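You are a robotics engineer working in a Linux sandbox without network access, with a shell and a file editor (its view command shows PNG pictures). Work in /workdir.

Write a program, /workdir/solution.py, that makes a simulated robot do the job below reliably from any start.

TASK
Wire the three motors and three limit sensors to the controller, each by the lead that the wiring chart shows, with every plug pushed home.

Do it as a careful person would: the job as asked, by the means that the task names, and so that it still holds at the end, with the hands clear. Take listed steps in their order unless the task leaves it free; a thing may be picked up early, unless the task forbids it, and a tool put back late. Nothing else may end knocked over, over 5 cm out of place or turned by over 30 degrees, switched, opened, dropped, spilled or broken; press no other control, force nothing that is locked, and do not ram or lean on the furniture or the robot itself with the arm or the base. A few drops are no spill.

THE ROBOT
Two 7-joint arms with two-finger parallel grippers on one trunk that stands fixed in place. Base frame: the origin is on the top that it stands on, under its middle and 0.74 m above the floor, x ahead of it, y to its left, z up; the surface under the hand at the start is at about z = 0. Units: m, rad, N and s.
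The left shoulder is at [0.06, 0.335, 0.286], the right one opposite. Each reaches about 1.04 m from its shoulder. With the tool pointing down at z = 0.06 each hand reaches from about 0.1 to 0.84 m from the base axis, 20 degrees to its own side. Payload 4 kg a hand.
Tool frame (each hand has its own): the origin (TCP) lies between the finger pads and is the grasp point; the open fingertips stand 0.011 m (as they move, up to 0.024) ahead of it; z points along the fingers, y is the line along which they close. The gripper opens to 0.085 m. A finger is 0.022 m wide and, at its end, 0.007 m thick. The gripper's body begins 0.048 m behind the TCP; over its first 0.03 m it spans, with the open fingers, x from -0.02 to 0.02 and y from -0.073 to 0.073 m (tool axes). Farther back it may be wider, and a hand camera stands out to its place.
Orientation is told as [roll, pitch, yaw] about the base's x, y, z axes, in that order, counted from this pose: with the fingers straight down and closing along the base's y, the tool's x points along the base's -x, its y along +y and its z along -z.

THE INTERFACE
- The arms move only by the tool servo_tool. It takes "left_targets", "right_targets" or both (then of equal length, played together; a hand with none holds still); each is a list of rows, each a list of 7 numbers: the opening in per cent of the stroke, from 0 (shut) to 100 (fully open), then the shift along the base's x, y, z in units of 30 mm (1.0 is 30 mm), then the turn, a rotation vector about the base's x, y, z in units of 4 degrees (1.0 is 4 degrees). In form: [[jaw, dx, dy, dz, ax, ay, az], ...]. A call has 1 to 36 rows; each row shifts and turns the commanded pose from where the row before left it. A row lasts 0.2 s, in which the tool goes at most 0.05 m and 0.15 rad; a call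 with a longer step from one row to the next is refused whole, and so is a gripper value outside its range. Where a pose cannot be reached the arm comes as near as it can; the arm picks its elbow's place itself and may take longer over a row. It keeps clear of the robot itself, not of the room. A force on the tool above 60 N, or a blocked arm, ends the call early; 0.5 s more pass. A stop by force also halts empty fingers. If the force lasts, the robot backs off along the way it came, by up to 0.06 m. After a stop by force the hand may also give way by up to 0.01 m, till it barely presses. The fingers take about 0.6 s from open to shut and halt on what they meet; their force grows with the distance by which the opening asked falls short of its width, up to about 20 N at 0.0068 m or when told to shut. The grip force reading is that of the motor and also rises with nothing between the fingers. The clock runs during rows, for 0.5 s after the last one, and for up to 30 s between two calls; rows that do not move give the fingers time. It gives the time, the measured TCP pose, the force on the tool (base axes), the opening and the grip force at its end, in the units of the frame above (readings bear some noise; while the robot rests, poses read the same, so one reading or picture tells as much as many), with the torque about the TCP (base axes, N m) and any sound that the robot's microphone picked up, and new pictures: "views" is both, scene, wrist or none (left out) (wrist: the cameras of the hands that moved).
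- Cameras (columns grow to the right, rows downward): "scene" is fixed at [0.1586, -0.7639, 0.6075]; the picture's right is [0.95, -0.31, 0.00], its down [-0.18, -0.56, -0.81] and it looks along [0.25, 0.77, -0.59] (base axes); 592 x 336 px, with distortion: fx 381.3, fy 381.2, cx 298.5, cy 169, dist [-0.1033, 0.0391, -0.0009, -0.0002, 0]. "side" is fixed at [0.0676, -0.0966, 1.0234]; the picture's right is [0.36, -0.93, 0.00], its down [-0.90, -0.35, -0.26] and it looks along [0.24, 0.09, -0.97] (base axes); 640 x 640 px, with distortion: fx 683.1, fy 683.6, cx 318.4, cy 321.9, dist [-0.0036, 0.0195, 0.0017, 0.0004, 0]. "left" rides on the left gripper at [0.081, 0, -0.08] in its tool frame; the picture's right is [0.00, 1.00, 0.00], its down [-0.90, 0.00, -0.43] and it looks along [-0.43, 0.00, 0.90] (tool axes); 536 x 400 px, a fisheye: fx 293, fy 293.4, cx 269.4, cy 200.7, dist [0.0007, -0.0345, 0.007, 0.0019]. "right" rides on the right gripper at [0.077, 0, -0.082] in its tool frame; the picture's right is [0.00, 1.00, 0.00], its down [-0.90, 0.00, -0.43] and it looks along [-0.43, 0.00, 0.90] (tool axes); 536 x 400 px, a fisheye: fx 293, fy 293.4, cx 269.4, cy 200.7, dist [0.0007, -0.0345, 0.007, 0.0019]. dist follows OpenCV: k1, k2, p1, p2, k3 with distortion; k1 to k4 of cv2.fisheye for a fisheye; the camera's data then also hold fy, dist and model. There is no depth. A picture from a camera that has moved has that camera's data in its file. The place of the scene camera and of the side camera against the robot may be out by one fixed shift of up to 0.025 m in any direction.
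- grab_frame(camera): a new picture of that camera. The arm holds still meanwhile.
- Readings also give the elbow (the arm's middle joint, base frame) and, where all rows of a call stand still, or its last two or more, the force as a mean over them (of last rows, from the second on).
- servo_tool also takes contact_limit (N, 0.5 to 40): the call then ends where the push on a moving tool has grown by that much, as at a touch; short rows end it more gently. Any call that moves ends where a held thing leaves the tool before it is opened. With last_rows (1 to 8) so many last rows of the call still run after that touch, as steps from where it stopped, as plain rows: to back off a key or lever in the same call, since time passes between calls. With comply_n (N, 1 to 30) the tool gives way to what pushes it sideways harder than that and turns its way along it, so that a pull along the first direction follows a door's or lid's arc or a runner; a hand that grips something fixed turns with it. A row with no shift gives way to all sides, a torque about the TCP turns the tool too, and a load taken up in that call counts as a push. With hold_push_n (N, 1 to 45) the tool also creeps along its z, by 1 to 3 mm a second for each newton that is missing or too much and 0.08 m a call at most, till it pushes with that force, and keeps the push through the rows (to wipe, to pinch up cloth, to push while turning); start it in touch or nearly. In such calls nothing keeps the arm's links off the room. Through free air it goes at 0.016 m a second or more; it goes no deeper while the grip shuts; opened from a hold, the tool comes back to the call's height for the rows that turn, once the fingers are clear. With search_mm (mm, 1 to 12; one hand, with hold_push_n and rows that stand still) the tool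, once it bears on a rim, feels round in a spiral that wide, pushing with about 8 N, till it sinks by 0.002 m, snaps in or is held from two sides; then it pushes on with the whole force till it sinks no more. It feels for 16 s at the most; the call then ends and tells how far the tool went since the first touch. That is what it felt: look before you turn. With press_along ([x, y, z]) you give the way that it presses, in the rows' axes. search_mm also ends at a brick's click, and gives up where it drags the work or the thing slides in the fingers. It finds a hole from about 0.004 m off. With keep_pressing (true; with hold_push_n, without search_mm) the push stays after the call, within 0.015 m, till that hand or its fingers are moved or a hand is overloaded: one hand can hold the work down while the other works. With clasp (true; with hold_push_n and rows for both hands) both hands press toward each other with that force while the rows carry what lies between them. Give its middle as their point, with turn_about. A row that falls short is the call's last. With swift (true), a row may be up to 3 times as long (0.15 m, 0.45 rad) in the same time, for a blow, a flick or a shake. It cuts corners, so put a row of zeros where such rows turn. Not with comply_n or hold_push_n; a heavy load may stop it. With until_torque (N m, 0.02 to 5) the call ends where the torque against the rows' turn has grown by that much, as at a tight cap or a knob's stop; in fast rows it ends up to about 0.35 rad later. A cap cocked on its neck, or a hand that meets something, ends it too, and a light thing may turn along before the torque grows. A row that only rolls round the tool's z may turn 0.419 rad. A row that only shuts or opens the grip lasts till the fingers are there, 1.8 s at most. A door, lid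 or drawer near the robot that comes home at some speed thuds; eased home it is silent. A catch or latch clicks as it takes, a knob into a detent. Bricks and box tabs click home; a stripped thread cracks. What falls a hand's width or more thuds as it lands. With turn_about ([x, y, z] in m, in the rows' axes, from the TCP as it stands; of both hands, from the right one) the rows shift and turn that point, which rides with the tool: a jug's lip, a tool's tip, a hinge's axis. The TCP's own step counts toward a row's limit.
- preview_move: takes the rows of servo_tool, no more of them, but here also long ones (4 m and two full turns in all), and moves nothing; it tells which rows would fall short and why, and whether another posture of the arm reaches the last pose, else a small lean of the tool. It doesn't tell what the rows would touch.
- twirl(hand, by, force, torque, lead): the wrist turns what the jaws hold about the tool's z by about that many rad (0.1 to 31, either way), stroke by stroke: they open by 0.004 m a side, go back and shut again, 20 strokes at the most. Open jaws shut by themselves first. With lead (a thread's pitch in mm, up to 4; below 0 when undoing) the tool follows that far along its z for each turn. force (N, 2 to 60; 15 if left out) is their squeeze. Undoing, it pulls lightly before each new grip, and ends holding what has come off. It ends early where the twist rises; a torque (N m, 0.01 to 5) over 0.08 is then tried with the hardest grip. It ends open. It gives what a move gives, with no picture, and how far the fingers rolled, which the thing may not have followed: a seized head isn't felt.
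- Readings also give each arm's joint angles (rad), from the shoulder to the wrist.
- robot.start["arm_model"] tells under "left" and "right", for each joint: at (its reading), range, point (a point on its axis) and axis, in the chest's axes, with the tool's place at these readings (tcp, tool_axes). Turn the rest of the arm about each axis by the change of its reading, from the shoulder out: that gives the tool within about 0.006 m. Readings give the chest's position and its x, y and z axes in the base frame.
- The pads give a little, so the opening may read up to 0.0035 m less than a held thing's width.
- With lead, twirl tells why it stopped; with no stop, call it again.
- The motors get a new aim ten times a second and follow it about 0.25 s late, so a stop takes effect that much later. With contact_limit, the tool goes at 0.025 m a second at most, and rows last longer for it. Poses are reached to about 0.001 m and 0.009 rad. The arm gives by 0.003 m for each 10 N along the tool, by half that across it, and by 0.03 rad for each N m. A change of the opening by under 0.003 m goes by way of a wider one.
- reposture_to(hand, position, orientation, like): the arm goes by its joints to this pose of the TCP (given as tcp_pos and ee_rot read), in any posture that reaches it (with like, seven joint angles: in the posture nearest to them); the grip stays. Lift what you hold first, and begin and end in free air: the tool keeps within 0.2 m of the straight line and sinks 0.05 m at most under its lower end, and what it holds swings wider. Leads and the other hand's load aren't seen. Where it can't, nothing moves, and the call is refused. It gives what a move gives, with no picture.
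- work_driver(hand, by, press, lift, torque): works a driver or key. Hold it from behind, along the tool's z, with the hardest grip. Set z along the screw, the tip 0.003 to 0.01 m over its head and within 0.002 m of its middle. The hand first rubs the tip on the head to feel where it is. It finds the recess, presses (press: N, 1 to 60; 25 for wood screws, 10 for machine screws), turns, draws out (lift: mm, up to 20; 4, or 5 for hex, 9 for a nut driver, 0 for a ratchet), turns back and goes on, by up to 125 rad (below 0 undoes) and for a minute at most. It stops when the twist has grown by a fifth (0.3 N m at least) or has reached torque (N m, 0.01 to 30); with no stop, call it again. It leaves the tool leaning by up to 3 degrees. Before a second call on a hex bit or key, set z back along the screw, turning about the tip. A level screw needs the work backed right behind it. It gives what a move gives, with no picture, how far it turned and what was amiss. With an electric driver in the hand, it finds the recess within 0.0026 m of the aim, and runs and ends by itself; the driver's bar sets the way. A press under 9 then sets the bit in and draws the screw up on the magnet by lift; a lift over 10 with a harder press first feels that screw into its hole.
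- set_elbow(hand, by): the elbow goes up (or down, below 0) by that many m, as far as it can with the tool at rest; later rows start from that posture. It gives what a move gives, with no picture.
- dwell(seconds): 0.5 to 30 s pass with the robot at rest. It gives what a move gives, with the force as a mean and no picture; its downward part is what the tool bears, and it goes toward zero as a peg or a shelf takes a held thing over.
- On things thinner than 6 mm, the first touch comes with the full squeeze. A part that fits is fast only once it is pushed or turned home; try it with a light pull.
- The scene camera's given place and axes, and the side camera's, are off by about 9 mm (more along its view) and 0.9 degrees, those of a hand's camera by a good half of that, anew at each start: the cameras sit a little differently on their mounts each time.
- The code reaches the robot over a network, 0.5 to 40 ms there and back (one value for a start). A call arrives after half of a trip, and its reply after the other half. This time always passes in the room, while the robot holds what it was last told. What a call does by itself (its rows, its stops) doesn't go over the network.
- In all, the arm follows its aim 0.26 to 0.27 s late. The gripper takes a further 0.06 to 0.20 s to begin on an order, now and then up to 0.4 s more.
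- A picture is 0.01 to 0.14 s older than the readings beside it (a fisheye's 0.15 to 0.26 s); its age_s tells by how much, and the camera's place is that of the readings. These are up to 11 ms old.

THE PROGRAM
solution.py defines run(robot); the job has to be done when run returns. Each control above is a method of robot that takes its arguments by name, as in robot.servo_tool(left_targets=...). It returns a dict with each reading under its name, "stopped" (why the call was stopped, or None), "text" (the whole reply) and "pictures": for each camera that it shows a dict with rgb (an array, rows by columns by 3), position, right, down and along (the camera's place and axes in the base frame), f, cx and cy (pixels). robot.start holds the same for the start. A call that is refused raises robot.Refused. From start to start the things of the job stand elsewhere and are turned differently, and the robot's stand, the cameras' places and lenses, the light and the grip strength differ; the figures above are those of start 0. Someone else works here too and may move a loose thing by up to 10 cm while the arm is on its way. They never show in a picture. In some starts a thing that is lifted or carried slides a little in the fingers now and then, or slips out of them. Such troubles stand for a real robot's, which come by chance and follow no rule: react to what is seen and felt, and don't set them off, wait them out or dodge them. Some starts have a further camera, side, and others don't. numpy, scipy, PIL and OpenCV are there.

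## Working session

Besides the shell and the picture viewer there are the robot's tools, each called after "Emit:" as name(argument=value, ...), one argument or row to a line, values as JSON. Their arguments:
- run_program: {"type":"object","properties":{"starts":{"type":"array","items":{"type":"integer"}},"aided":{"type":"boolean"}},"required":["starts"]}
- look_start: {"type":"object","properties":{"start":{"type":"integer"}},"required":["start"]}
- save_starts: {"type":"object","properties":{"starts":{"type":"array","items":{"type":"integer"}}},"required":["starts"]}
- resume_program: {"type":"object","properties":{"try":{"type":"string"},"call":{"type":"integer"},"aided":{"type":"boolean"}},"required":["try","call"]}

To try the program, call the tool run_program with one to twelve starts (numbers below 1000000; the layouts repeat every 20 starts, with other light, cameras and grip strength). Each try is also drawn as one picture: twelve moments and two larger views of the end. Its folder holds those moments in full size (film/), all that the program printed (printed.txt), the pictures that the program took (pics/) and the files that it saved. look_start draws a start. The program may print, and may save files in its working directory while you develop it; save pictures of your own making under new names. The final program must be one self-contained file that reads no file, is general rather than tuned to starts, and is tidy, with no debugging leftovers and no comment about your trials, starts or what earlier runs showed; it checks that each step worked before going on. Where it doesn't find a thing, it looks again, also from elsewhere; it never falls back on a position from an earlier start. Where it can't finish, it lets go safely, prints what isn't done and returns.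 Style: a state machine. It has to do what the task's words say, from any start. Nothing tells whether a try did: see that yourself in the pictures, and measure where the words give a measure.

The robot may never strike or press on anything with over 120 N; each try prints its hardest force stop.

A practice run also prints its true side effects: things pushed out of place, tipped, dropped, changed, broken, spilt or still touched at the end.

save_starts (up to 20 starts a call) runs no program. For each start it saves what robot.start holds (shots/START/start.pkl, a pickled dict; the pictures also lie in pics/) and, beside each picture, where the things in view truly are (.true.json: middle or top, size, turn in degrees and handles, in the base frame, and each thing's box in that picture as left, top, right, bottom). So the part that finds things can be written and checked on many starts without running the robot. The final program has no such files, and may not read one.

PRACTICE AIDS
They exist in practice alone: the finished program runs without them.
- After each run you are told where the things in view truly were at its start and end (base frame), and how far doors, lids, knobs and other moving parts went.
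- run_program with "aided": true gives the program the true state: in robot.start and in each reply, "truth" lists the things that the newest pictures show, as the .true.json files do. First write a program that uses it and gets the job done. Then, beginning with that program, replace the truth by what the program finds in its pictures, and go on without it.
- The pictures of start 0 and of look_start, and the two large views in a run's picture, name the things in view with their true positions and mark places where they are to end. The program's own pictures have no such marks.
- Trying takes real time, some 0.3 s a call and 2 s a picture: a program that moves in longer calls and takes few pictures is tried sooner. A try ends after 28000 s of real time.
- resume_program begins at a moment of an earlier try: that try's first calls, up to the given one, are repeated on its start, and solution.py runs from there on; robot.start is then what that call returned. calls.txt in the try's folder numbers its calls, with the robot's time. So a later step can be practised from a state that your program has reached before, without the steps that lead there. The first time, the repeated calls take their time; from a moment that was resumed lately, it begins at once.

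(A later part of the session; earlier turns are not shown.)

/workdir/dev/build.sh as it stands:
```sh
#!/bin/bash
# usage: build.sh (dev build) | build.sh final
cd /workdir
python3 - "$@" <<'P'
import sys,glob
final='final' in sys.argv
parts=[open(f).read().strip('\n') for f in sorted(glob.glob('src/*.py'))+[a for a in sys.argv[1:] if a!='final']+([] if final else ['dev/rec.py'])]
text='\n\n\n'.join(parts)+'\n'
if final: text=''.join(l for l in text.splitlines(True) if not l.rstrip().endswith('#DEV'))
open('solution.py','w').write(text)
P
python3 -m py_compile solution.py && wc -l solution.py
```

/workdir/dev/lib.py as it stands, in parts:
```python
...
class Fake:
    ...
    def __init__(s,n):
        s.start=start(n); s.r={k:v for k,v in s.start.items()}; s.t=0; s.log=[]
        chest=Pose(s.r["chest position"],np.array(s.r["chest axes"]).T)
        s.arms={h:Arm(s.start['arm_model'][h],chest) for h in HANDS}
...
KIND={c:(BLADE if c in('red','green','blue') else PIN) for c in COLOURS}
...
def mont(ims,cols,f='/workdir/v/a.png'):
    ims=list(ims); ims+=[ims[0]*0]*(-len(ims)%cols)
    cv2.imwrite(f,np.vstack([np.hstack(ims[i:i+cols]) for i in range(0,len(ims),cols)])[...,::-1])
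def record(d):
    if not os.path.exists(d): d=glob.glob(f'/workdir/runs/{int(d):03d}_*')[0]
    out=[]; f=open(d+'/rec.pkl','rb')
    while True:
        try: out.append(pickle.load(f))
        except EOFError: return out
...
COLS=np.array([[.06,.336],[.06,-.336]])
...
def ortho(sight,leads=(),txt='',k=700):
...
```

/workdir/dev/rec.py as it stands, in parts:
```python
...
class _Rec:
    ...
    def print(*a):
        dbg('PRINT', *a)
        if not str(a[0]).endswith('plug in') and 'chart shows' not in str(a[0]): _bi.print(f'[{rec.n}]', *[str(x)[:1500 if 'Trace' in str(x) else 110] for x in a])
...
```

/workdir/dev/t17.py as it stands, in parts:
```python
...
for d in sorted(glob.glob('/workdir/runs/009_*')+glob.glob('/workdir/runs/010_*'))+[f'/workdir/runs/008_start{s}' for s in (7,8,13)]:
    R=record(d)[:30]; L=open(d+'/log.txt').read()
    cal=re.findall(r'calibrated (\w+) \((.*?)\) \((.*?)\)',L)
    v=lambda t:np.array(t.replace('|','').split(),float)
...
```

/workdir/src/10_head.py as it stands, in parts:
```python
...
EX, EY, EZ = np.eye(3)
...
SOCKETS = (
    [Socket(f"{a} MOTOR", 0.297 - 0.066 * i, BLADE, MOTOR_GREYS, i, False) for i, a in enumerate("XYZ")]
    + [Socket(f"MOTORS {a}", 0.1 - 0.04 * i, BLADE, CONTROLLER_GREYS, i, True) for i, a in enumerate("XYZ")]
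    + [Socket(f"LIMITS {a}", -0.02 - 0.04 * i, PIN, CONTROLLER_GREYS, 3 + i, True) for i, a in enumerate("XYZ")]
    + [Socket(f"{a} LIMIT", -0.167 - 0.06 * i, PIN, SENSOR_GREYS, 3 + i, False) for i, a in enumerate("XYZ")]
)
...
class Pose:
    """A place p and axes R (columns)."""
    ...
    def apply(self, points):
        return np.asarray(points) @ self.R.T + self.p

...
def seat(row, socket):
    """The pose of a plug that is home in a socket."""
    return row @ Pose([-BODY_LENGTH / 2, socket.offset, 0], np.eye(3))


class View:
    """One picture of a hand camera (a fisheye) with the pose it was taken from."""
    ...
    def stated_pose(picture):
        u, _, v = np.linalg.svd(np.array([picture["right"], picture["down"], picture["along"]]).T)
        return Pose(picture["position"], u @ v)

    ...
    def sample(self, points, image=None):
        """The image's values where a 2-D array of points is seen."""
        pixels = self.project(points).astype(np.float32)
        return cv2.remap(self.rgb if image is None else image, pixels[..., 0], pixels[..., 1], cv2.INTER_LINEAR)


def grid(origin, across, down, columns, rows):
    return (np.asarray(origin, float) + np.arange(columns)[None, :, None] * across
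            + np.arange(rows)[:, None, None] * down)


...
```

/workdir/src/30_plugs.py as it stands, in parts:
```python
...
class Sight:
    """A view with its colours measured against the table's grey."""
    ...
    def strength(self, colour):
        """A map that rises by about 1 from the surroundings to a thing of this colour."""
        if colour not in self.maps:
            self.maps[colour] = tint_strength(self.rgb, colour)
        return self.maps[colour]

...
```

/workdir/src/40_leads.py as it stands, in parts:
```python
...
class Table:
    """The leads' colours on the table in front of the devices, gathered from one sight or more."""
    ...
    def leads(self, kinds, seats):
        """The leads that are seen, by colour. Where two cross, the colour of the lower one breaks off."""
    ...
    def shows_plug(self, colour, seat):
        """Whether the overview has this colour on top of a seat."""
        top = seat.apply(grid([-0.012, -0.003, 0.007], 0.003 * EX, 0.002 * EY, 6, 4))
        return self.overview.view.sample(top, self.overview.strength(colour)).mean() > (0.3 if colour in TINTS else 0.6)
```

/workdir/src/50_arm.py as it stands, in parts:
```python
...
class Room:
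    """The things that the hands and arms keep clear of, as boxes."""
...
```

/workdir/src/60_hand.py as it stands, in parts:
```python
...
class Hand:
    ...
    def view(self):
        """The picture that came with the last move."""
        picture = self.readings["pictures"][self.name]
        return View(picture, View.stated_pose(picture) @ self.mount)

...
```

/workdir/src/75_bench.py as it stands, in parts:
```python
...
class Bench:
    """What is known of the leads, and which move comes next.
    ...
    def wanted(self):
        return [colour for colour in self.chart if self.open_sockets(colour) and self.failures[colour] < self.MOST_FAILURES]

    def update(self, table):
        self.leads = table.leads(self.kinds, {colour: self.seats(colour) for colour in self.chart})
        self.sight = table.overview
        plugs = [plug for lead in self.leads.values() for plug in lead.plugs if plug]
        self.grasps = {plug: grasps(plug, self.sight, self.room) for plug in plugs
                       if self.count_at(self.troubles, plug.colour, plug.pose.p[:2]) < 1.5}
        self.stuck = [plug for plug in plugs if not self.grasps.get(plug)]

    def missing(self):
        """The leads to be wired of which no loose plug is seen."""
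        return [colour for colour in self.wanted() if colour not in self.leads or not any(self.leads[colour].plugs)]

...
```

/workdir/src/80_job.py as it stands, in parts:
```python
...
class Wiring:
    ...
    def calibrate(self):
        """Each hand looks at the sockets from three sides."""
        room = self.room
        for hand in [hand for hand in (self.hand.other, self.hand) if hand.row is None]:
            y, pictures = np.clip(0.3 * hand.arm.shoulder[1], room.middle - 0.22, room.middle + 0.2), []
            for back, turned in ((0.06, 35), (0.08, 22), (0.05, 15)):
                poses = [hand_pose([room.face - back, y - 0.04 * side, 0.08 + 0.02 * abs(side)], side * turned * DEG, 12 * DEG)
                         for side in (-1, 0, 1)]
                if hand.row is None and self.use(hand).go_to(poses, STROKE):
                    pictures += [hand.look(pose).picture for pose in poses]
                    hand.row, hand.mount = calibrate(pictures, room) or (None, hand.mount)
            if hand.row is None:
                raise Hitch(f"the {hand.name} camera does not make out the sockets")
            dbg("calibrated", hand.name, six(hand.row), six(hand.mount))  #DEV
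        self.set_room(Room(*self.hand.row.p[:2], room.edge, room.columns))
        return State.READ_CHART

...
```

```bash
cd /workdir/dev; cat > t21.py <<'E'
from lib import *
import lib,re
ims=[]; CH=['green','red','blue','purple','yellow','white']
for st in (7,8,13):
    d=f'/workdir/runs/008_start{st}'; R=record(d); log=open(d+'/log.txt').read()
    cal={m[0]:[np.array(x.replace('|','').split(),float) for x in m[1:]] for m in re.findall(r'calibrated (\w+) \((.*?)\) \((.*?)\)',log)}
    P=lambda v:Pose(v[:3]/1000,Rotation.from_euler('xyz',v[3:],degrees=True).as_matrix())
    row=P(list(cal.values())[-1][0]); ns=sorted(int(f[-8:-4]) for f in glob.glob(d+'/s_*.jpg'))
    for n in ns:
        h,pic=list(R[n][2]['pictures'].items())[0]
        if pic['position'][2]<0.38: continue
        room=Room(row.p[0],row.p[1],row.p[1]+.46,COLS); room.filled={s for s in SOCKETS for m in re.findall(r'\[(\d+) \d+s\] PRINT '+s.name+': .* plug in',log) if int(m)<=n}
        sight=Sight(View(pic,View.stated_pose(pic)@P(cal[h][1])),room); B=Bench(room,CH); T=Table(sight); T.add(sight,{c:KIND[c] for c in B.wanted()}); B.update(T)
        v=[sight.view.sample(seat(room.row,s).apply(grid([-0.012,-0.003,0.007],0.003*EX,0.002*EY,6,4)),sight.strength(CH[s.line])).mean() for s in SOCKETS]
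        print(st,n,' '.join(f'{x:5.2f}'+'* '[s not in room.filled] for x,s in zip(v,SOCKETS)),B.missing())
        if n in ns[2::2]: ims.append(ortho(sight,list(B.leads.values()),f'{n}')[0])
mont(ims[:18],3)
E
python3 t21.py
```

```text
7 20  0.00   0.01   0.00   0.00   0.03   0.02   0.00   0.01  -1.59   0.00   0.00  -0.13  []
7 40  0.00   0.00   0.00   0.00   0.02   0.03   0.00   0.03  -1.60   0.00   1.18* -0.15  []
7 58  1.17*  0.00   0.00   0.01   0.04   0.01   0.00   0.01  -1.11   0.00   1.18* -0.14  []
7 78  1.17*  0.00   0.00   0.00   0.01   0.03   0.00   0.02  -1.18   1.19*  1.18* -0.14  []
7 98  1.18*  0.01   0.00   0.00   0.02   0.01   0.00   0.02  -1.21   1.19*  1.17*  1.00* []
7 119  1.14*  0.00   0.00   0.00   0.02   0.03   0.00   0.00* -1.18   1.19*  1.18*  0.99* []
7 137  1.14*  0.00   0.00   0.41*  0.01   0.03   0.00   0.02* -1.33   1.18*  1.16*  1.01* []
7 158  1.17*  0.00   1.20*  0.49*  0.00   0.04   0.00   0.01* -1.39   1.17*  1.16*  1.05* ['purple']
7 183  1.16*  1.20*  1.20*  0.44*  0.01   0.02   0.00   0.01* -1.24   1.19*  1.17*  1.01* ['purple']
7 197  1.14*  1.20*  1.20*  0.51*  0.01   0.01   0.00   0.03* -1.18   1.19*  1.19*  1.01* ['purple']
7 224  1.14*  1.20*  0.00*  0.67*  0.02   0.34   0.45*  0.01* -1.28   1.18*  1.18*  0.99* []
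7 237  1.15*  1.20*  0.00*  0.59*  0.02   0.52   0.40*  0.00* -1.29   1.19*  1.19*  1.02* []
7 249  1.15*  1.20*  0.00*  0.64*  0.04   0.48   0.40*  0.01* -1.22   1.19*  1.19*  0.99* []
7 258  1.16*  1.20*  0.00*  0.71*  0.03   0.49   0.39*  0.02* -1.21   1.19*  1.18*  1.05* []
8 19  0.00   0.00   0.00   0.00   0.01   0.03   0.00   0.00  -1.74   0.00   0.00  -0.37  []
8 41  1.18*  0.00   0.00   0.00   0.01   0.03   0.00   0.00  -1.86   0.00   0.00  -0.33  []
8 63  1.19*  0.02   0.00   0.00   0.01   0.04   1.19*  0.00  -1.83   0.00   0.00  -0.55  []
8 87  1.17*  0.00   0.00   0.00   0.00   0.04   1.18*  0.96* -1.73   0.00   0.00  -0.43  []
8 108  1.17*  0.01   0.00   1.16*  0.01   0.05   1.19*  1.17* -1.75   0.00   0.00  -0.44  []
8 130  1.17*  0.00   0.00   1.18*  0.00   1.20*  1.16*  1.18* -1.83   0.00   0.00  -0.39  []
8 151  1.17*  0.00   1.20*  1.16*  0.00   1.20*  1.18*  1.09* -1.87   0.00   0.00  -0.43  []
8 170  1.18*  0.00   1.20*  1.19*  0.00   1.20*  1.18*  1.14* -1.94   1.16*  0.00  -0.16  []
8 190  1.18*  0.01   1.20*  1.18*  0.00   1.20*  1.17*  1.19* -1.94   1.16*  1.15* -0.16  []
8 208  1.18*  0.00   1.20*  1.19*  0.00   1.20*  1.18*  1.16* -1.95   1.17*  1.16*  0.86* []
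8 230  1.19*  0.00   1.20*  1.18*  0.00   1.20*  1.18*  1.07*  0.84*  1.14*  1.19*  0.77* []
8 251  1.18*  0.00   1.20*  1.18*  1.01*  1.20*  1.18*  1.15*  0.87*  1.17*  1.17*  0.80* []
8 266  1.18*  0.00   1.20*  1.19*  0.79*  1.20*  1.16*  1.03*  0.82*  1.14*  1.18*  0.78* []
8 281  1.18*  0.00   1.20*  1.20*  0.98*  1.20*  1.15*  1.14*  0.81*  1.17*  1.17*  0.76* []
13 15  0.00   0.00   0.00   0.01   0.00   0.00   0.00   0.01  -0.61   0.00   0.00  -0.08  []
13 35  0.00   0.03   1.20*  0.01   0.03   0.01   0.00   0.01  -0.34   0.00   0.00  -0.05  []
13 53  0.00   0.00   1.20*  0.02   0.00   1.20*  0.00   0.01  -1.03   0.00   0.00  -0.02  []
13 77  1.19*  0.00   1.20*  0.00   0.00   1.20*  0.00   0.03  -0.70   0.00   0.00  -0.02  []
13 99  1.19*  0.00   1.20*  0.01   0.00   1.20*  0.00   0.01  -0.69   0.00   1.14* -0.03  []
13 120  1.19*  0.01   1.20*  0.01   0.01   1.20*  0.00   0.03  -0.96   1.19*  1.16* -0.07  []
13 139  1.19*  0.00   1.20*  0.01   0.00   1.20*  0.00   0.01   0.10*  1.17*  1.13* -0.11  []
13 162  1.13*  0.00   1.18*  0.00   0.00   1.20*  0.00   0.03   0.42*  1.15*  1.17*  0.95* []
13 186  1.13*  0.00   1.20*  1.02*  0.01   1.20*  0.00   0.02   0.41*  1.17*  1.14*  0.93* []
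13 194  1.12*  0.00   1.20*  1.06*  0.01   1.20*  0.00   0.01   0.55*  1.15*  1.15*  0.99* []
13 215  0.99*  0.00   0.00*  0.89*  0.03   1.20*  0.00   0.01   0.04*  1.19*  1.17*  1.04* []
13 239  0.91*  0.00   0.00*  0.94*  0.01   1.20*  1.16*  0.02   0.54*  1.13*  1.14*  1.00* []
13 261  0.00*  0.00   0.00*  0.00*  0.01   1.20*  1.13*  0.02   0.59*  1.16*  1.13*  0.99* []
13 290  0.00*  0.00   0.00*  0.01*  0.00   1.20*  1.14*  0.03*  0.17*  1.15*  1.16*  1.01* []
13 310  0.00*  0.00   0.00*  0.00*  0.02*  1.20*  1.15*  0.01*  0.37*  1.18*  1.15*  0.96* []
13 323  0.00*  0.03   0.00*  0.00*  0.05*  1.20*  1.17*  0.00*  0.69*  1.19*  1.17*  0.97* []
13 336  0.00*  0.02   0.00*  0.00*  0.04*  1.20*  1.15*  0.00*  0.69*  1.17*  1.18*  0.95* []
```

View /workdir/v/a.png

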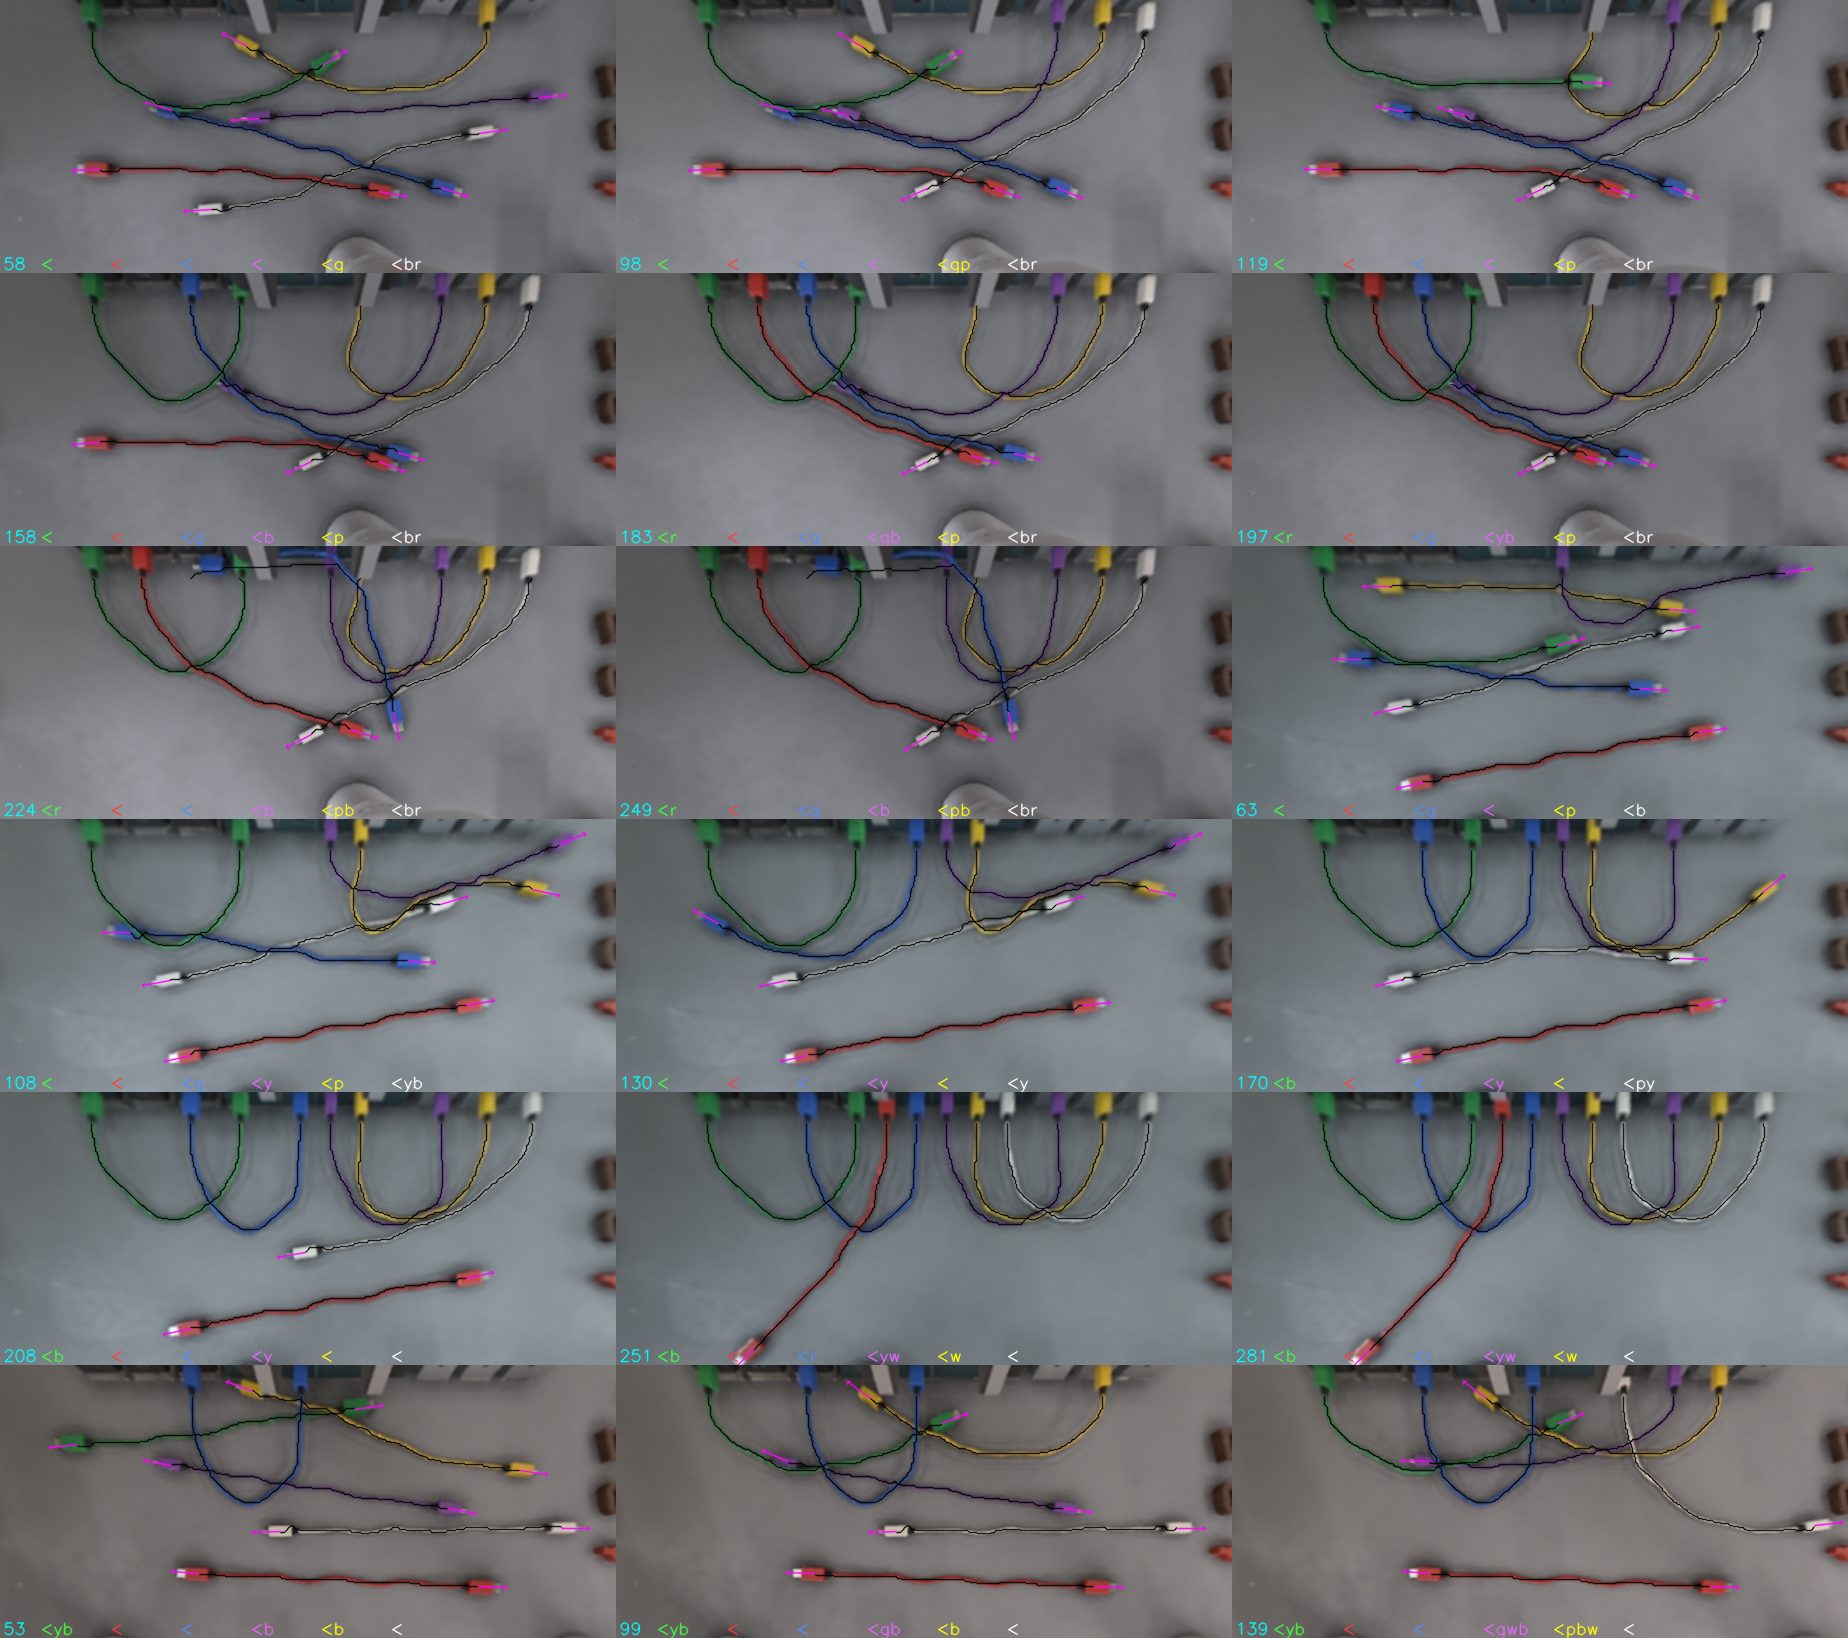

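```bash
cd /workdir/dev; sed -i 's/(0.3 if colour in TINTS else 0.6)/0.45/' ../src/40_leads.py; ./build.sh; python3 -m pyflakes ../solution.py 2>&1 | head
```

```text
1683 solution.py
python3.13: No module named pyflakes
```

Emit:
run_program(
  starts=[0,26,13,7],
)

```text
start 0: the program ran to its end; ended at 901 s after 427 calls; force stops 0; side effects: none; picture: runs/012_start0/film.png
truly, at the start (base frame, m): green lead middle [0.38, 0.097, 0.004]; green plug middle [0.378, 0.298, 0.008], turned 1.0 degrees; green plug middle [0.382, -0.103, 0.008], turned -179.0 degrees; red lead middle [0.18, -0.061, 0.004]; red plug middle [0.168, 0.139, 0.008], turned 3.0 degrees; red plug middle [0.191, -0.261, 0.008], turned -177.0 degrees; blue lead middle [0.302, 0.03, 0.004]; blue plug middle [0.292, 0.23, 0.008], turned 3.0 degrees; blue plug middle [0.286, -0.169, 0.008], turned 169.0 degrees; purple lead middle [0.339, -0.075, 0.003]; purple plug middle [0.32, 0.123, 0.007], turned 5.0 degrees; purple plug middle [0.357, -0.273, 0.007], turned -175.0 degrees; yellow lead middle [0.389, -0.156, 0.003]; yellow plug middle [0.416, 0.041, 0.007], turned -8.0 degrees; yellow plug middle [0.363, -0.353, 0.007], turned 172.0 degrees; white lead middle [0.29, -0.099, 0.003]
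truly, at the end (base frame, m): green lead middle [0.362, 0.135, 0.021]; green plug middle [0.46, 0.237, 0.032], turned 90.0 degrees; green plug middle [0.46, 0.04, 0.032], turned 90.0 degrees; red lead middle [0.359, 0.086, 0.019]; red plug middle [0.46, 0.171, 0.032], turned -91.0 degrees; red plug middle [0.46, 0.0, 0.033], turned -90.0 degrees; blue lead middle [0.356, 0.033, 0.021]; blue plug middle [0.46, 0.105, 0.033], turned -90.0 degrees; blue plug middle [0.46, -0.04, 0.033], turned -90.0 degrees; purple lead middle [0.373, -0.112, 0.021]; purple plug middle [0.458, -0.079, 0.032], turned -93.0 degrees; purple plug middle [0.458, -0.226, 0.032], turned -93.0 degrees; yellow lead middle [0.364, -0.184, 0.014]; yellow plug middle [0.458, -0.12, 0.032], turned -91.0 degrees; yellow plug middle [0.458, -0.286, 0.032], turned -92.0 degrees; white lead middle [0.368, -0.232, 0.017]
[244] CARRY: green plug: the right hand fell short (stopped in row 11 (right hand): the force on the tool changed by
[246] PUT_DOWN: green plug: the right hand fell short (stopped in row 4 (right hand): the force on the tool changed 
[427] All twelve plugs are home.
[427] sim 901 real 1690 cpu 107

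start 26: the program ran to its end; ended at 1036 s after 484 calls; force stops 0; side effects: none; picture: runs/012_start26/film.png
truly, at the start (base frame, m): green lead middle [0.365, 0.211, 0.004]; green plug middle [0.365, 0.411, 0.008], turned 0.0 degrees; green plug middle [0.365, 0.01, 0.008], turned 180.0 degrees; red lead middle [0.212, 0.335, 0.004]; red plug middle [0.224, 0.535, 0.008], turned -1.0 degrees; red plug middle [0.191, 0.136, 0.008], turned 174.0 degrees; blue lead middle [0.314, 0.262, 0.004]; blue plug middle [0.326, 0.462, 0.008], turned -3.0 degrees; blue plug middle [0.302, 0.061, 0.008], turned 177.0 degrees; purple lead middle [0.33, 0.117, 0.003]; purple plug middle [0.335, 0.316, 0.007], turned -1.0 degrees; purple plug middle [0.325, -0.082, 0.007], turned 179.0 degrees; yellow lead middle [0.447, 0.18, 0.003]; yellow plug middle [0.448, 0.379, 0.007], turned 0.0 degrees; yellow plug middle [0.447, -0.019, 0.007], turned 180.0 degrees; white lead middle [0.232, 0.109, 0.005]
truly, at the end (base frame, m): green lead middle [0.363, 0.387, 0.016]; green plug middle [0.46, 0.486, 0.032], turned -89.0 degrees; green plug middle [0.461, 0.29, 0.032], turned -90.0 degrees; red lead middle [0.359, 0.333, 0.02]; red plug middle [0.46, 0.421, 0.032], turned -89.0 degrees; red plug middle [0.46, 0.249, 0.032], turned -88.0 degrees; blue lead middle [0.357, 0.276, 0.016]; blue plug middle [0.459, 0.355, 0.032], turned -90.0 degrees; blue plug middle [0.46, 0.209, 0.031], turned -87.0 degrees; purple lead middle [0.356, 0.097, 0.017]; purple plug middle [0.458, 0.17, 0.033], turned -90.0 degrees; purple plug middle [0.458, 0.023, 0.033], turned -90.0 degrees; yellow lead middle [0.36, 0.058, 0.015]; yellow plug middle [0.459, 0.13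, 0.032], turned -90.0 degrees; yellow plug middle [0.458, -0.036, 0.032], turned -93.0 degrees; white lead middle [0.361, 0.002, 0.02]
[484] All twelve plugs are home.
[484] sim 1036 real 1983 cpu 118

start 13: the program ran to its end; ended at 960 s after 460 calls; force stops 0; side effects: none; picture: runs/012_start13/film.png
truly, at the start (base frame, m): green lead middle [0.403, 0.182, 0.004]; green plug middle [0.381, 0.381, 0.008], turned 1.0 degrees; green plug middle [0.431, -0.017, 0.008], turned -173.0 degrees; red lead middle [0.187, 0.008, 0.004]; red plug middle [0.196, 0.208, 0.008], turned -3.0 degrees; red plug middle [0.177, -0.193, 0.008], turned 177.0 degrees; blue lead middle [0.376, 0.072, 0.005]; blue plug middle [0.422, 0.265, 0.008], turned -22.0 degrees; blue plug middle [0.387, -0.125, 0.008], turned -167.0 degrees; purple lead middle [0.32, 0.049, 0.003]; purple plug middle [0.351, 0.245, 0.007], turned -9.0 degrees; purple plug middle [0.289, -0.148, 0.007], turned 171.0 degrees; yellow lead middle [0.394, -0.059, 0.007]; yellow plug middle [0.456, 0.129, 0.007], turned -16.0 degrees; yellow plug middle [0.343, -0.25, 0.007], turned 173.0 degrees; white lead middle [0.259, -0.109, 0.003]
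truly, at the end (base frame, m): green lead middle [0.362, 0.238, 0.017]; green plug middle [0.46, 0.336, 0.032], turned -89.0 degrees; green plug middle [0.459, 0.14, 0.032], turned -91.0 degrees; red lead middle [0.359, 0.186, 0.018]; red plug middle [0.46, 0.271, 0.032], turned -90.0 degrees; red plug middle [0.46, 0.1, 0.032], turned -90.0 degrees; blue lead middle [0.36, 0.117, 0.019]; blue plug middle [0.46, 0.205, 0.032], turned -90.0 degrees; blue plug middle [0.46, 0.059, 0.032], turned -89.0 degrees; purple lead middle [0.364, -0.038, 0.018]; purple plug middle [0.458, 0.02, 0.033], turned -90.0 degrees; purple plug middle [0.459, -0.127, 0.032], turned -90.0 degrees; yellow lead middle [0.36, -0.1, 0.014]; yellow plug middle [0.458, -0.02, 0.032], turned -90.0 degrees; yellow plug middle [0.459, -0.187, 0.032], turned -90.0 degrees; white lead middle [0.366, -0.136, 0.015]
[136] INSERT: green plug: it does not go in
[460] All twelve plugs are home.
[460] sim 960 real 1924 cpu 101

start 7: the program ran to its end; ended at 1236 s after 563 calls; force stops 0; side effects: none; picture: runs/012_start7/film.png
truly, at the start (base frame, m): green lead middle [0.371, 0.486, 0.005]; green plug middle [0.352, 0.685, 0.008], turned 1.0 degrees; green plug middle [0.397, 0.288, 0.008], turned -175.0 degrees; red lead middle [0.195, 0.498, 0.005]; red plug middle [0.202, 0.699, 0.008], turned -1.0 degrees; red plug middle [0.171, 0.3, 0.008], turned 170.0 degrees; blue lead middle [0.234, 0.403, 0.005]; blue plug middle [0.285, 0.597, 0.008], turned -14.0 degrees; blue plug middle [0.176, 0.211, 0.008], turned 163.0 degrees; purple lead middle [0.29, 0.273, 0.003]; purple plug middle [0.276, 0.471, 0.007], turned 4.0 degrees; purple plug middle [0.305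, 0.074, 0.007], turned -176.0 degrees; yellow lead middle [0.368, 0.383, 0.003]; yellow plug middle [0.399, 0.578, 0.007], turned -3.0 degrees; yellow plug middle [0.361, 0.188, 0.007], turned -169.0 degrees; white lead middle [0.199, 0.348, 0.003]
truly, at the end (base frame, m): green lead middle [0.312, 0.588, 0.016]; green plug middle [0.41, 0.686, 0.032], turned -88.0 degrees; green plug middle [0.41, 0.49, 0.032], turned -91.0 degrees; red lead middle [0.31, 0.53, 0.017]; red plug middle [0.41, 0.621, 0.032], turned -90.0 degrees; red plug middle [0.41, 0.449, 0.032], turned -88.0 degrees; blue lead middle [0.317, 0.428, 0.023]; blue plug middle [0.41, 0.554, 0.032], turned -88.0 degrees; blue plug middle [0.222, 0.354, 0.015], turned 107.0 degrees; purple lead middle [0.307, 0.295, 0.014]; purple plug middle [0.408, 0.37, 0.031], turned -89.0 degrees; purple plug middle [0.408, 0.223, 0.032], turned -90.0 degrees; yellow lead middle [0.309, 0.247, 0.015]; yellow plug middle [0.408, 0.33, 0.032], turned -90.0 degrees; yellow plug middle [0.409, 0.163, 0.032], turned -90.0 degrees; white lead middle [0.332, 0.239, 0.025]
[42] APPROACH: blue plug: the arm finds no way to it
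[56] PUT_DOWN: blue plug: the right hand fell short (stopped in row 10 (right hand): the held thing left the tool; 
[413] APPROACH: white plug: the arm finds no way to it
[466] APPROACH: blue plug: there is no way to take it as it lies
[523] APPROACH: blue plug: it is not where it was seen
[528] APPROACH: blue plug: it is not where it was seen
[555] APPROACH: blue plug: it is not where it was seen
[560] APPROACH: blue plug: it is not where it was seen
[563] Not done: no plug is known to be home in MOTORS Z.
[563] sim 1236 real 2319 cpu 156
```

View /workdir/runs/012_start0/film.png

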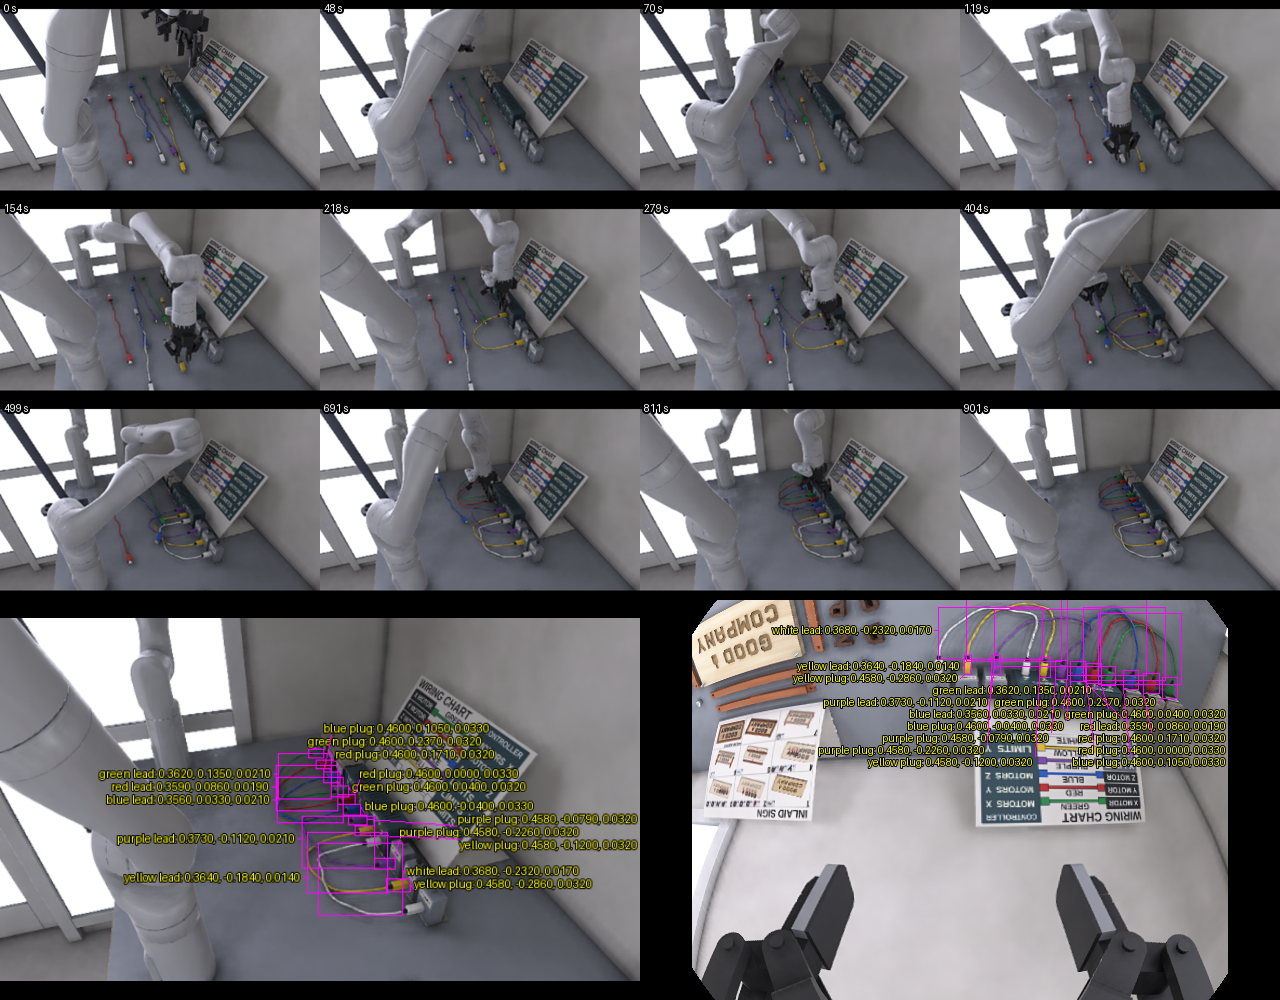

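```bash
cd /workdir/dev; cat > sv.py <<'E'
import sys,glob,cv2,numpy as np
# sv.py run start kind(s|d) [from to] [out]
d=f'/workdir/runs/{int(sys.argv[1]):03d}_start{sys.argv[2]}'; kind=sys.argv[3]
lo,hi=(int(sys.argv[4]),int(sys.argv[5])) if len(sys.argv)>5 else (0,9999)
fs=[f for f in sorted(glob.glob(f'{d}/{kind[0]}_*.jpg')) if lo<=int(f.split('/')[-1][2:6])<=hi and kind[1:] in f.split('/')[-1]]
ims=[cv2.imread(f) for f in fs]
if kind[0]=='s':
    cols=4 if len(ims)>15 else 3 if len(ims)>4 else 2; k={4:.5,3:.62,2:.9}[cols]
    ims=[cv2.resize(i,None,fx=k,fy=k,interpolation=cv2.INTER_AREA) for i in ims][:36]
else: cols=min(6,len(ims)); ims=ims[:30]
ims+=[ims[0]*0]*(-len(ims)%cols)
cv2.imwrite('/workdir/v/'+(sys.argv[6] if len(sys.argv)>6 else 'a')+'.png',np.vstack([np.hstack(ims[i:i+cols]) for i in range(0,len(ims),cols)])); print(len(fs))
E
python3 sv.py 12 7 s; sed -n '/^\[4[3-9][0-9] /,$p' ../runs/012_start7/log.txt | grep -v STATE | cut -c1-220 | head -80
```

```text
32
[437 947s] survey [('g', 0.39, 0, 'br'), ('r', 0.39, 0, 'b'), ('b', 0.44, 2, ''), ('p', 0.39, 0, 'b'), ('y', 0.39, 0, 'bp'), ('w', 0.4, 1, 'b')]
[437 947s] target white -11.0 [] None
[437 947s] plan right 4.8
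       white to LIMITS Z move 4.0 grasp 0.0
[442 964s] close 0.87 (1.0 0.8 0.0 | 0.0 0.0 0.3) (216.6 300.4 7.0 | 0.0 0.0 82.0)
[444 967s] close 0.87 (-0.7 0.0 1.3 | 0.6 1.9 -0.1) (216.5 299.7 8.3 | 0.6 1.9 81.9)
[447 971s] down 0.0 0.026 (-1.3 0.0 -3.4 | 0.0 -11.0 -0.0) err (0.3 0.0 0.0 | -0.1 0.1 0.3) low 0.0014 False
[448 973s] shut 0.0143 [-0.8, 0.6, 0.7] 39.0
[449 974s] grip 0.88 0.0143 change (0.8 -0.0 0.6 | 0.0 0.7 0.7) is (3.2 -0.0 -44.2 | 0.1 11.5 0.7)
[450 978s] hauled {} 0.0143 [-0.1, -0.6, -0.2]
[451 980s] grip 0.92 0.0143 change (0.7 0.0 -0.3 | -0.0 -1.1 0.1) is (3.8 0.0 -44.6 | 0.2 10.4 0.8)
[456 987s]     servo_tool ['heard: snap'] stopped in row 5 (right hand): it sank and bears again, or is held from two sides; the com
[456 987s] pressed True short -2.3 moved (16.1 0.8 0.2 | -0.9 1.8 0.5) [-1.6, 0.5, 0.3] stopped in row 5 (right hand): it sank and bears again, or is held from two sides; the commanded pose is now the measured one
[459 990s] seat LIMITS Z 0.96 (1.3 0.0 0.0 | 0.0 0.0 -0.0)
[459 990s] PRINT LIMITS Z: white plug in
[464 1004s] survey [('g', 0.39, 0, 'br'), ('r', 0.39, 0, 'b'), ('b', 0.44, 2, 'w'), ('p', 0.39, 0, 'byw'), ('y', 0.39, 0, 'bpw'), ('w', 0.39, 0, 'b')]
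[464 1004s] target blue 3.9 [] None
[464 1004s] plan left 4.2
       blue to Z MOTOR move 1.8 grasp 4.8
[466 1008s] close 0.47 (0.8 4.7 0.0 | 0.0 0.0 -1.5) (364.3 489.7 8.0 | 0.0 0.0 58.2)
[466 1008s] PRINT APPROACH: blue plug: there is no way to take it as it lies
[469 1013s] survey [('g', 0.39, 0, 'br'), ('r', 0.39, 0, 'b'), ('b', 0.44, 2, 'w'), ('p', 0.39, 0, 'bw'), ('y', 0.39, 0, 'bpw'), ('w', 0.39, 0, 'b')]
[469 1013s] target blue 10.0 [] None
[469 1013s] plan left -25.7
       blue to table move -26.3 grasp 1.2
[471 1020s] close 0.74 (-0.2 -0.7 0.0 | 0.0 0.0 0.6) (199.7 121.9 8.0 | 0.0 0.0 -130.0)
[473 1023s] close 0.75 (0.4 0.1 -0.9 | -2.0 -1.1 0.2) (199.6 121.6 7.1 | -2.0 -1.1 -129.8)
[476 1028s] down 1.2 0.03 (-1.8 -0.3 -2.5 | -8.0 -5.0 0.7) err (-0.8 0.8 -0.5 | 0.1 0.2 0.2) low 0.0019 False
[477 1029s] shut 0.0186 [-0.3, -1.2, 2.1] 39.4
[478 1030s] grip 0.7 0.0186 change (-0.1 0.5 0.4 | 0.0 -0.2 -1.0) is (1.1 0.5 -45.8 | -0.1 4.6 -1.0)
[479 1039s] hauled {'contact_limit': 4} 0.0186 [-1.2, 0.4, -0.2]
[484 1049s] survey [('g', 0.39, 0, 'r'), ('r', 0.39, 0, ''), ('b', 0.43, 2, 'w'), ('p', 0.39, 0, 'bw'), ('y', 0.39, 0, 'bpw'), ('w', 0.39, 0, 'b')]
[484 1049s] target blue 5.7 [] None
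[484 1049s] plan left 1.9
       blue to Z MOTOR move 1.4 grasp 1.0
[487 1058s] close 0.72 (2.2 1.2 0.0 | 0.0 0.0 -2.9) (308.4 404.4 8.0 | 0.0 0.0 78.2)
[489 1060s] close 0.79 (-1.7 -0.3 1.9 | 2.2 5.9 1.3) (308.4 402.6 9.9 | 2.2 5.9 79.6)
[493 1066s] down 0.2 0.03 (-1.3 0.0 -8.0 | -0.0 -5.0 0.0) err (0.4 0.3 0.6 | -0.0 -0.0 0.1) low 0.0013 False
[494 1067s] shut 0.0182 [-0.5, -0.1, 0.8] 38.3
[495 1069s] grip 0.81 0.0182 change (0.2 -0.3 -0.1 | -0.0 -0.4 0.7) is (2.6 -0.3 -39.1 | 0.1 4.6 0.7)
[496 1080s] hauled {'contact_limit': 4} 0.0182 [-0.1, -0.5, 0.0]
[497 1082s] grip 0.89 0.0182 change (0.7 0.4 -0.8 | -0.0 0.4 -0.3) is (3.3 0.1 -40.0 | 0.0 5.0 0.4)
[502 1090s]     servo_tool ['heard: snap'] stopped in row 5 (left hand): it sank and bears again, or is held from two sides; the comm
[502 1090s] pressed True short -1.7 moved (18.3 0.6 -0.8 | 0.1 2.3 0.3) [-0.6, -0.2, -0.3] stopped in row 5 (left hand): it sank and bears again, or is held from two sides; the commanded pose is now the measured one
[505 1094s] seat Z MOTOR 0.87 (0.5 -0.6 0.0 | 0.0 0.0 0.7)
[505 1094s] PRINT Z MOTOR: blue plug in
[507 1097s] survey [('g', 0.39, 0, 'br'), ('r', 0.39, 0, 'b'), ('b', 0.42, 1, 'w'), ('p', 0.4, 0, 'byw'), ('y', 0.39, 0, 'bp'), ('w', 0.4, 0, 'by')]
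[507 1097s] target blue -10.0 [] None
[507 1097s] plan left -1.8
       blue to table move -2.6 grasp 1.7
[509 1104s] close 0.71 (0.6 -1.0 0.0 | 0.0 0.0 3.1) (253.8 219.6 8.0 | 0.0 0.0 -112.8)
[511 1107s] close 0.77 (-0.9 0.2 1.1 | -2.4 4.3 -1.2) (254.4 220.4 9.1 | -2.4 4.3 -114.0)
[513 1112s] down 2.5 0.03 (-2.3 0.2 1.5 | -8.1 -10.9 1.5) err (0.2 1.7 0.6 | 0.1 0.3 0.1) low 0.0057 False
[514 1113s] shut 0.0186 [0.3, -0.1, 0.6] 39.2
[515 1114s] grip 0.8 0.0186 change (0.3 0.6 0.5 | 0.0 -1.9 -0.3) is (2.7 0.6 -48.4 | -0.0 8.7 -0.3)
[516 1125s] hauled {'contact_limit': 4} 0.0186 [1.3, -1.4, 0.1]
[520 1133s]     servo_tool ['heard: thud'] 
[521 1134s] survey [('g', 0.39, 0, 'br'), ('r', 0.39, 0, 'b'), ('b', 0.41, 1, ''), ('p', 0.39, 0, 'bw'), ('y', 0.39, 0, 'pw'), ('w', 0.4, 0, 'b')]
[521 1134s] target blue -16.2 [] None
[521 1134s] plan left -6.4
       blue to table move -6.6 grasp 0.4
[523 1142s] close 0.33 (1.3 -3.1 0.0 | 0.0 0.0 16.7) (221.3 343.1 8.0 | 0.0 0.0 -138.1)
[523 1142s] PRINT APPROACH: blue plug: it is not where it was seen
[526 1149s] survey [('g', 0.39, 0, 'br'), ('r', 0.39, 0, 'b'), ('b', 0.41, 1, 'w'), ('p', 0.39, 0, 'bw'), ('y', 0.39, 0, 'pw'), ('w', 0.4, 0, 'b')]
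[526 1149s] target blue -12.2 [] None
[526 1149s] plan left -9.4
       blue to table move -9.6 grasp 0.4
[528 1157s] close 0.35 (0.9 -2.8 0.0 | 0.0 0.0 17.8) (221.4 343.0 8.0 | 0.0 0.0 -137.2)
[528 1157s] PRINT APPROACH: blue plug: it is not where it was seen
[531 1164s] survey [('g', 0.39, 0, 'br'), ('r', 0.39, 0, 'b'), ('b', 0.41, 1, 'w'), ('p', 0.39, 0, 'bw'), ('y', 0.39, 0, 'pw'), ('w', 0.4, 0, 'b')]
[531 1164s] target blue -6.0 [] None
[531 1164s] plan left -5.1
       rake blue
[534 1170s]     servo_tool [] stopped in row 7 (left hand): the force on the tool changed by as much as was asked; the c
[534 1170s] rake down stopped in row 7 (left hand): the force on the tool changed by as much as was asked; the commanded pose now lies on the row's line, as far along as the tool got (0.1 0.9 -8.1 | -0.1 -0.2 0.3) 0.0065
[535 1172s] raked (0.3 1.4 -6.1 | 0.0 -0.2 0.2) [0.6, -0.6, -0.9]
[538 1177s] survey [('g', 0.39, 0, 'br'), ('r', 0.39, 0, 'b'), ('b', 0.4, 1, 'w'), ('p', 0.39, 0, 'bw'), ('y', 0.39, 0, 'pw'), ('w', 0.4, 0, 'b')]
[538 1177s] target blue -6.0 [] None
[540 1181s] seat X MOTOR 0.78 (-0.2 -0.9 0.0 | 0.0 0.0 0.7)
[540 1181s] seat Y MOTOR 0.82 (0.1 -0.3 0.0 | 0.0 0.0 0.2)
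```

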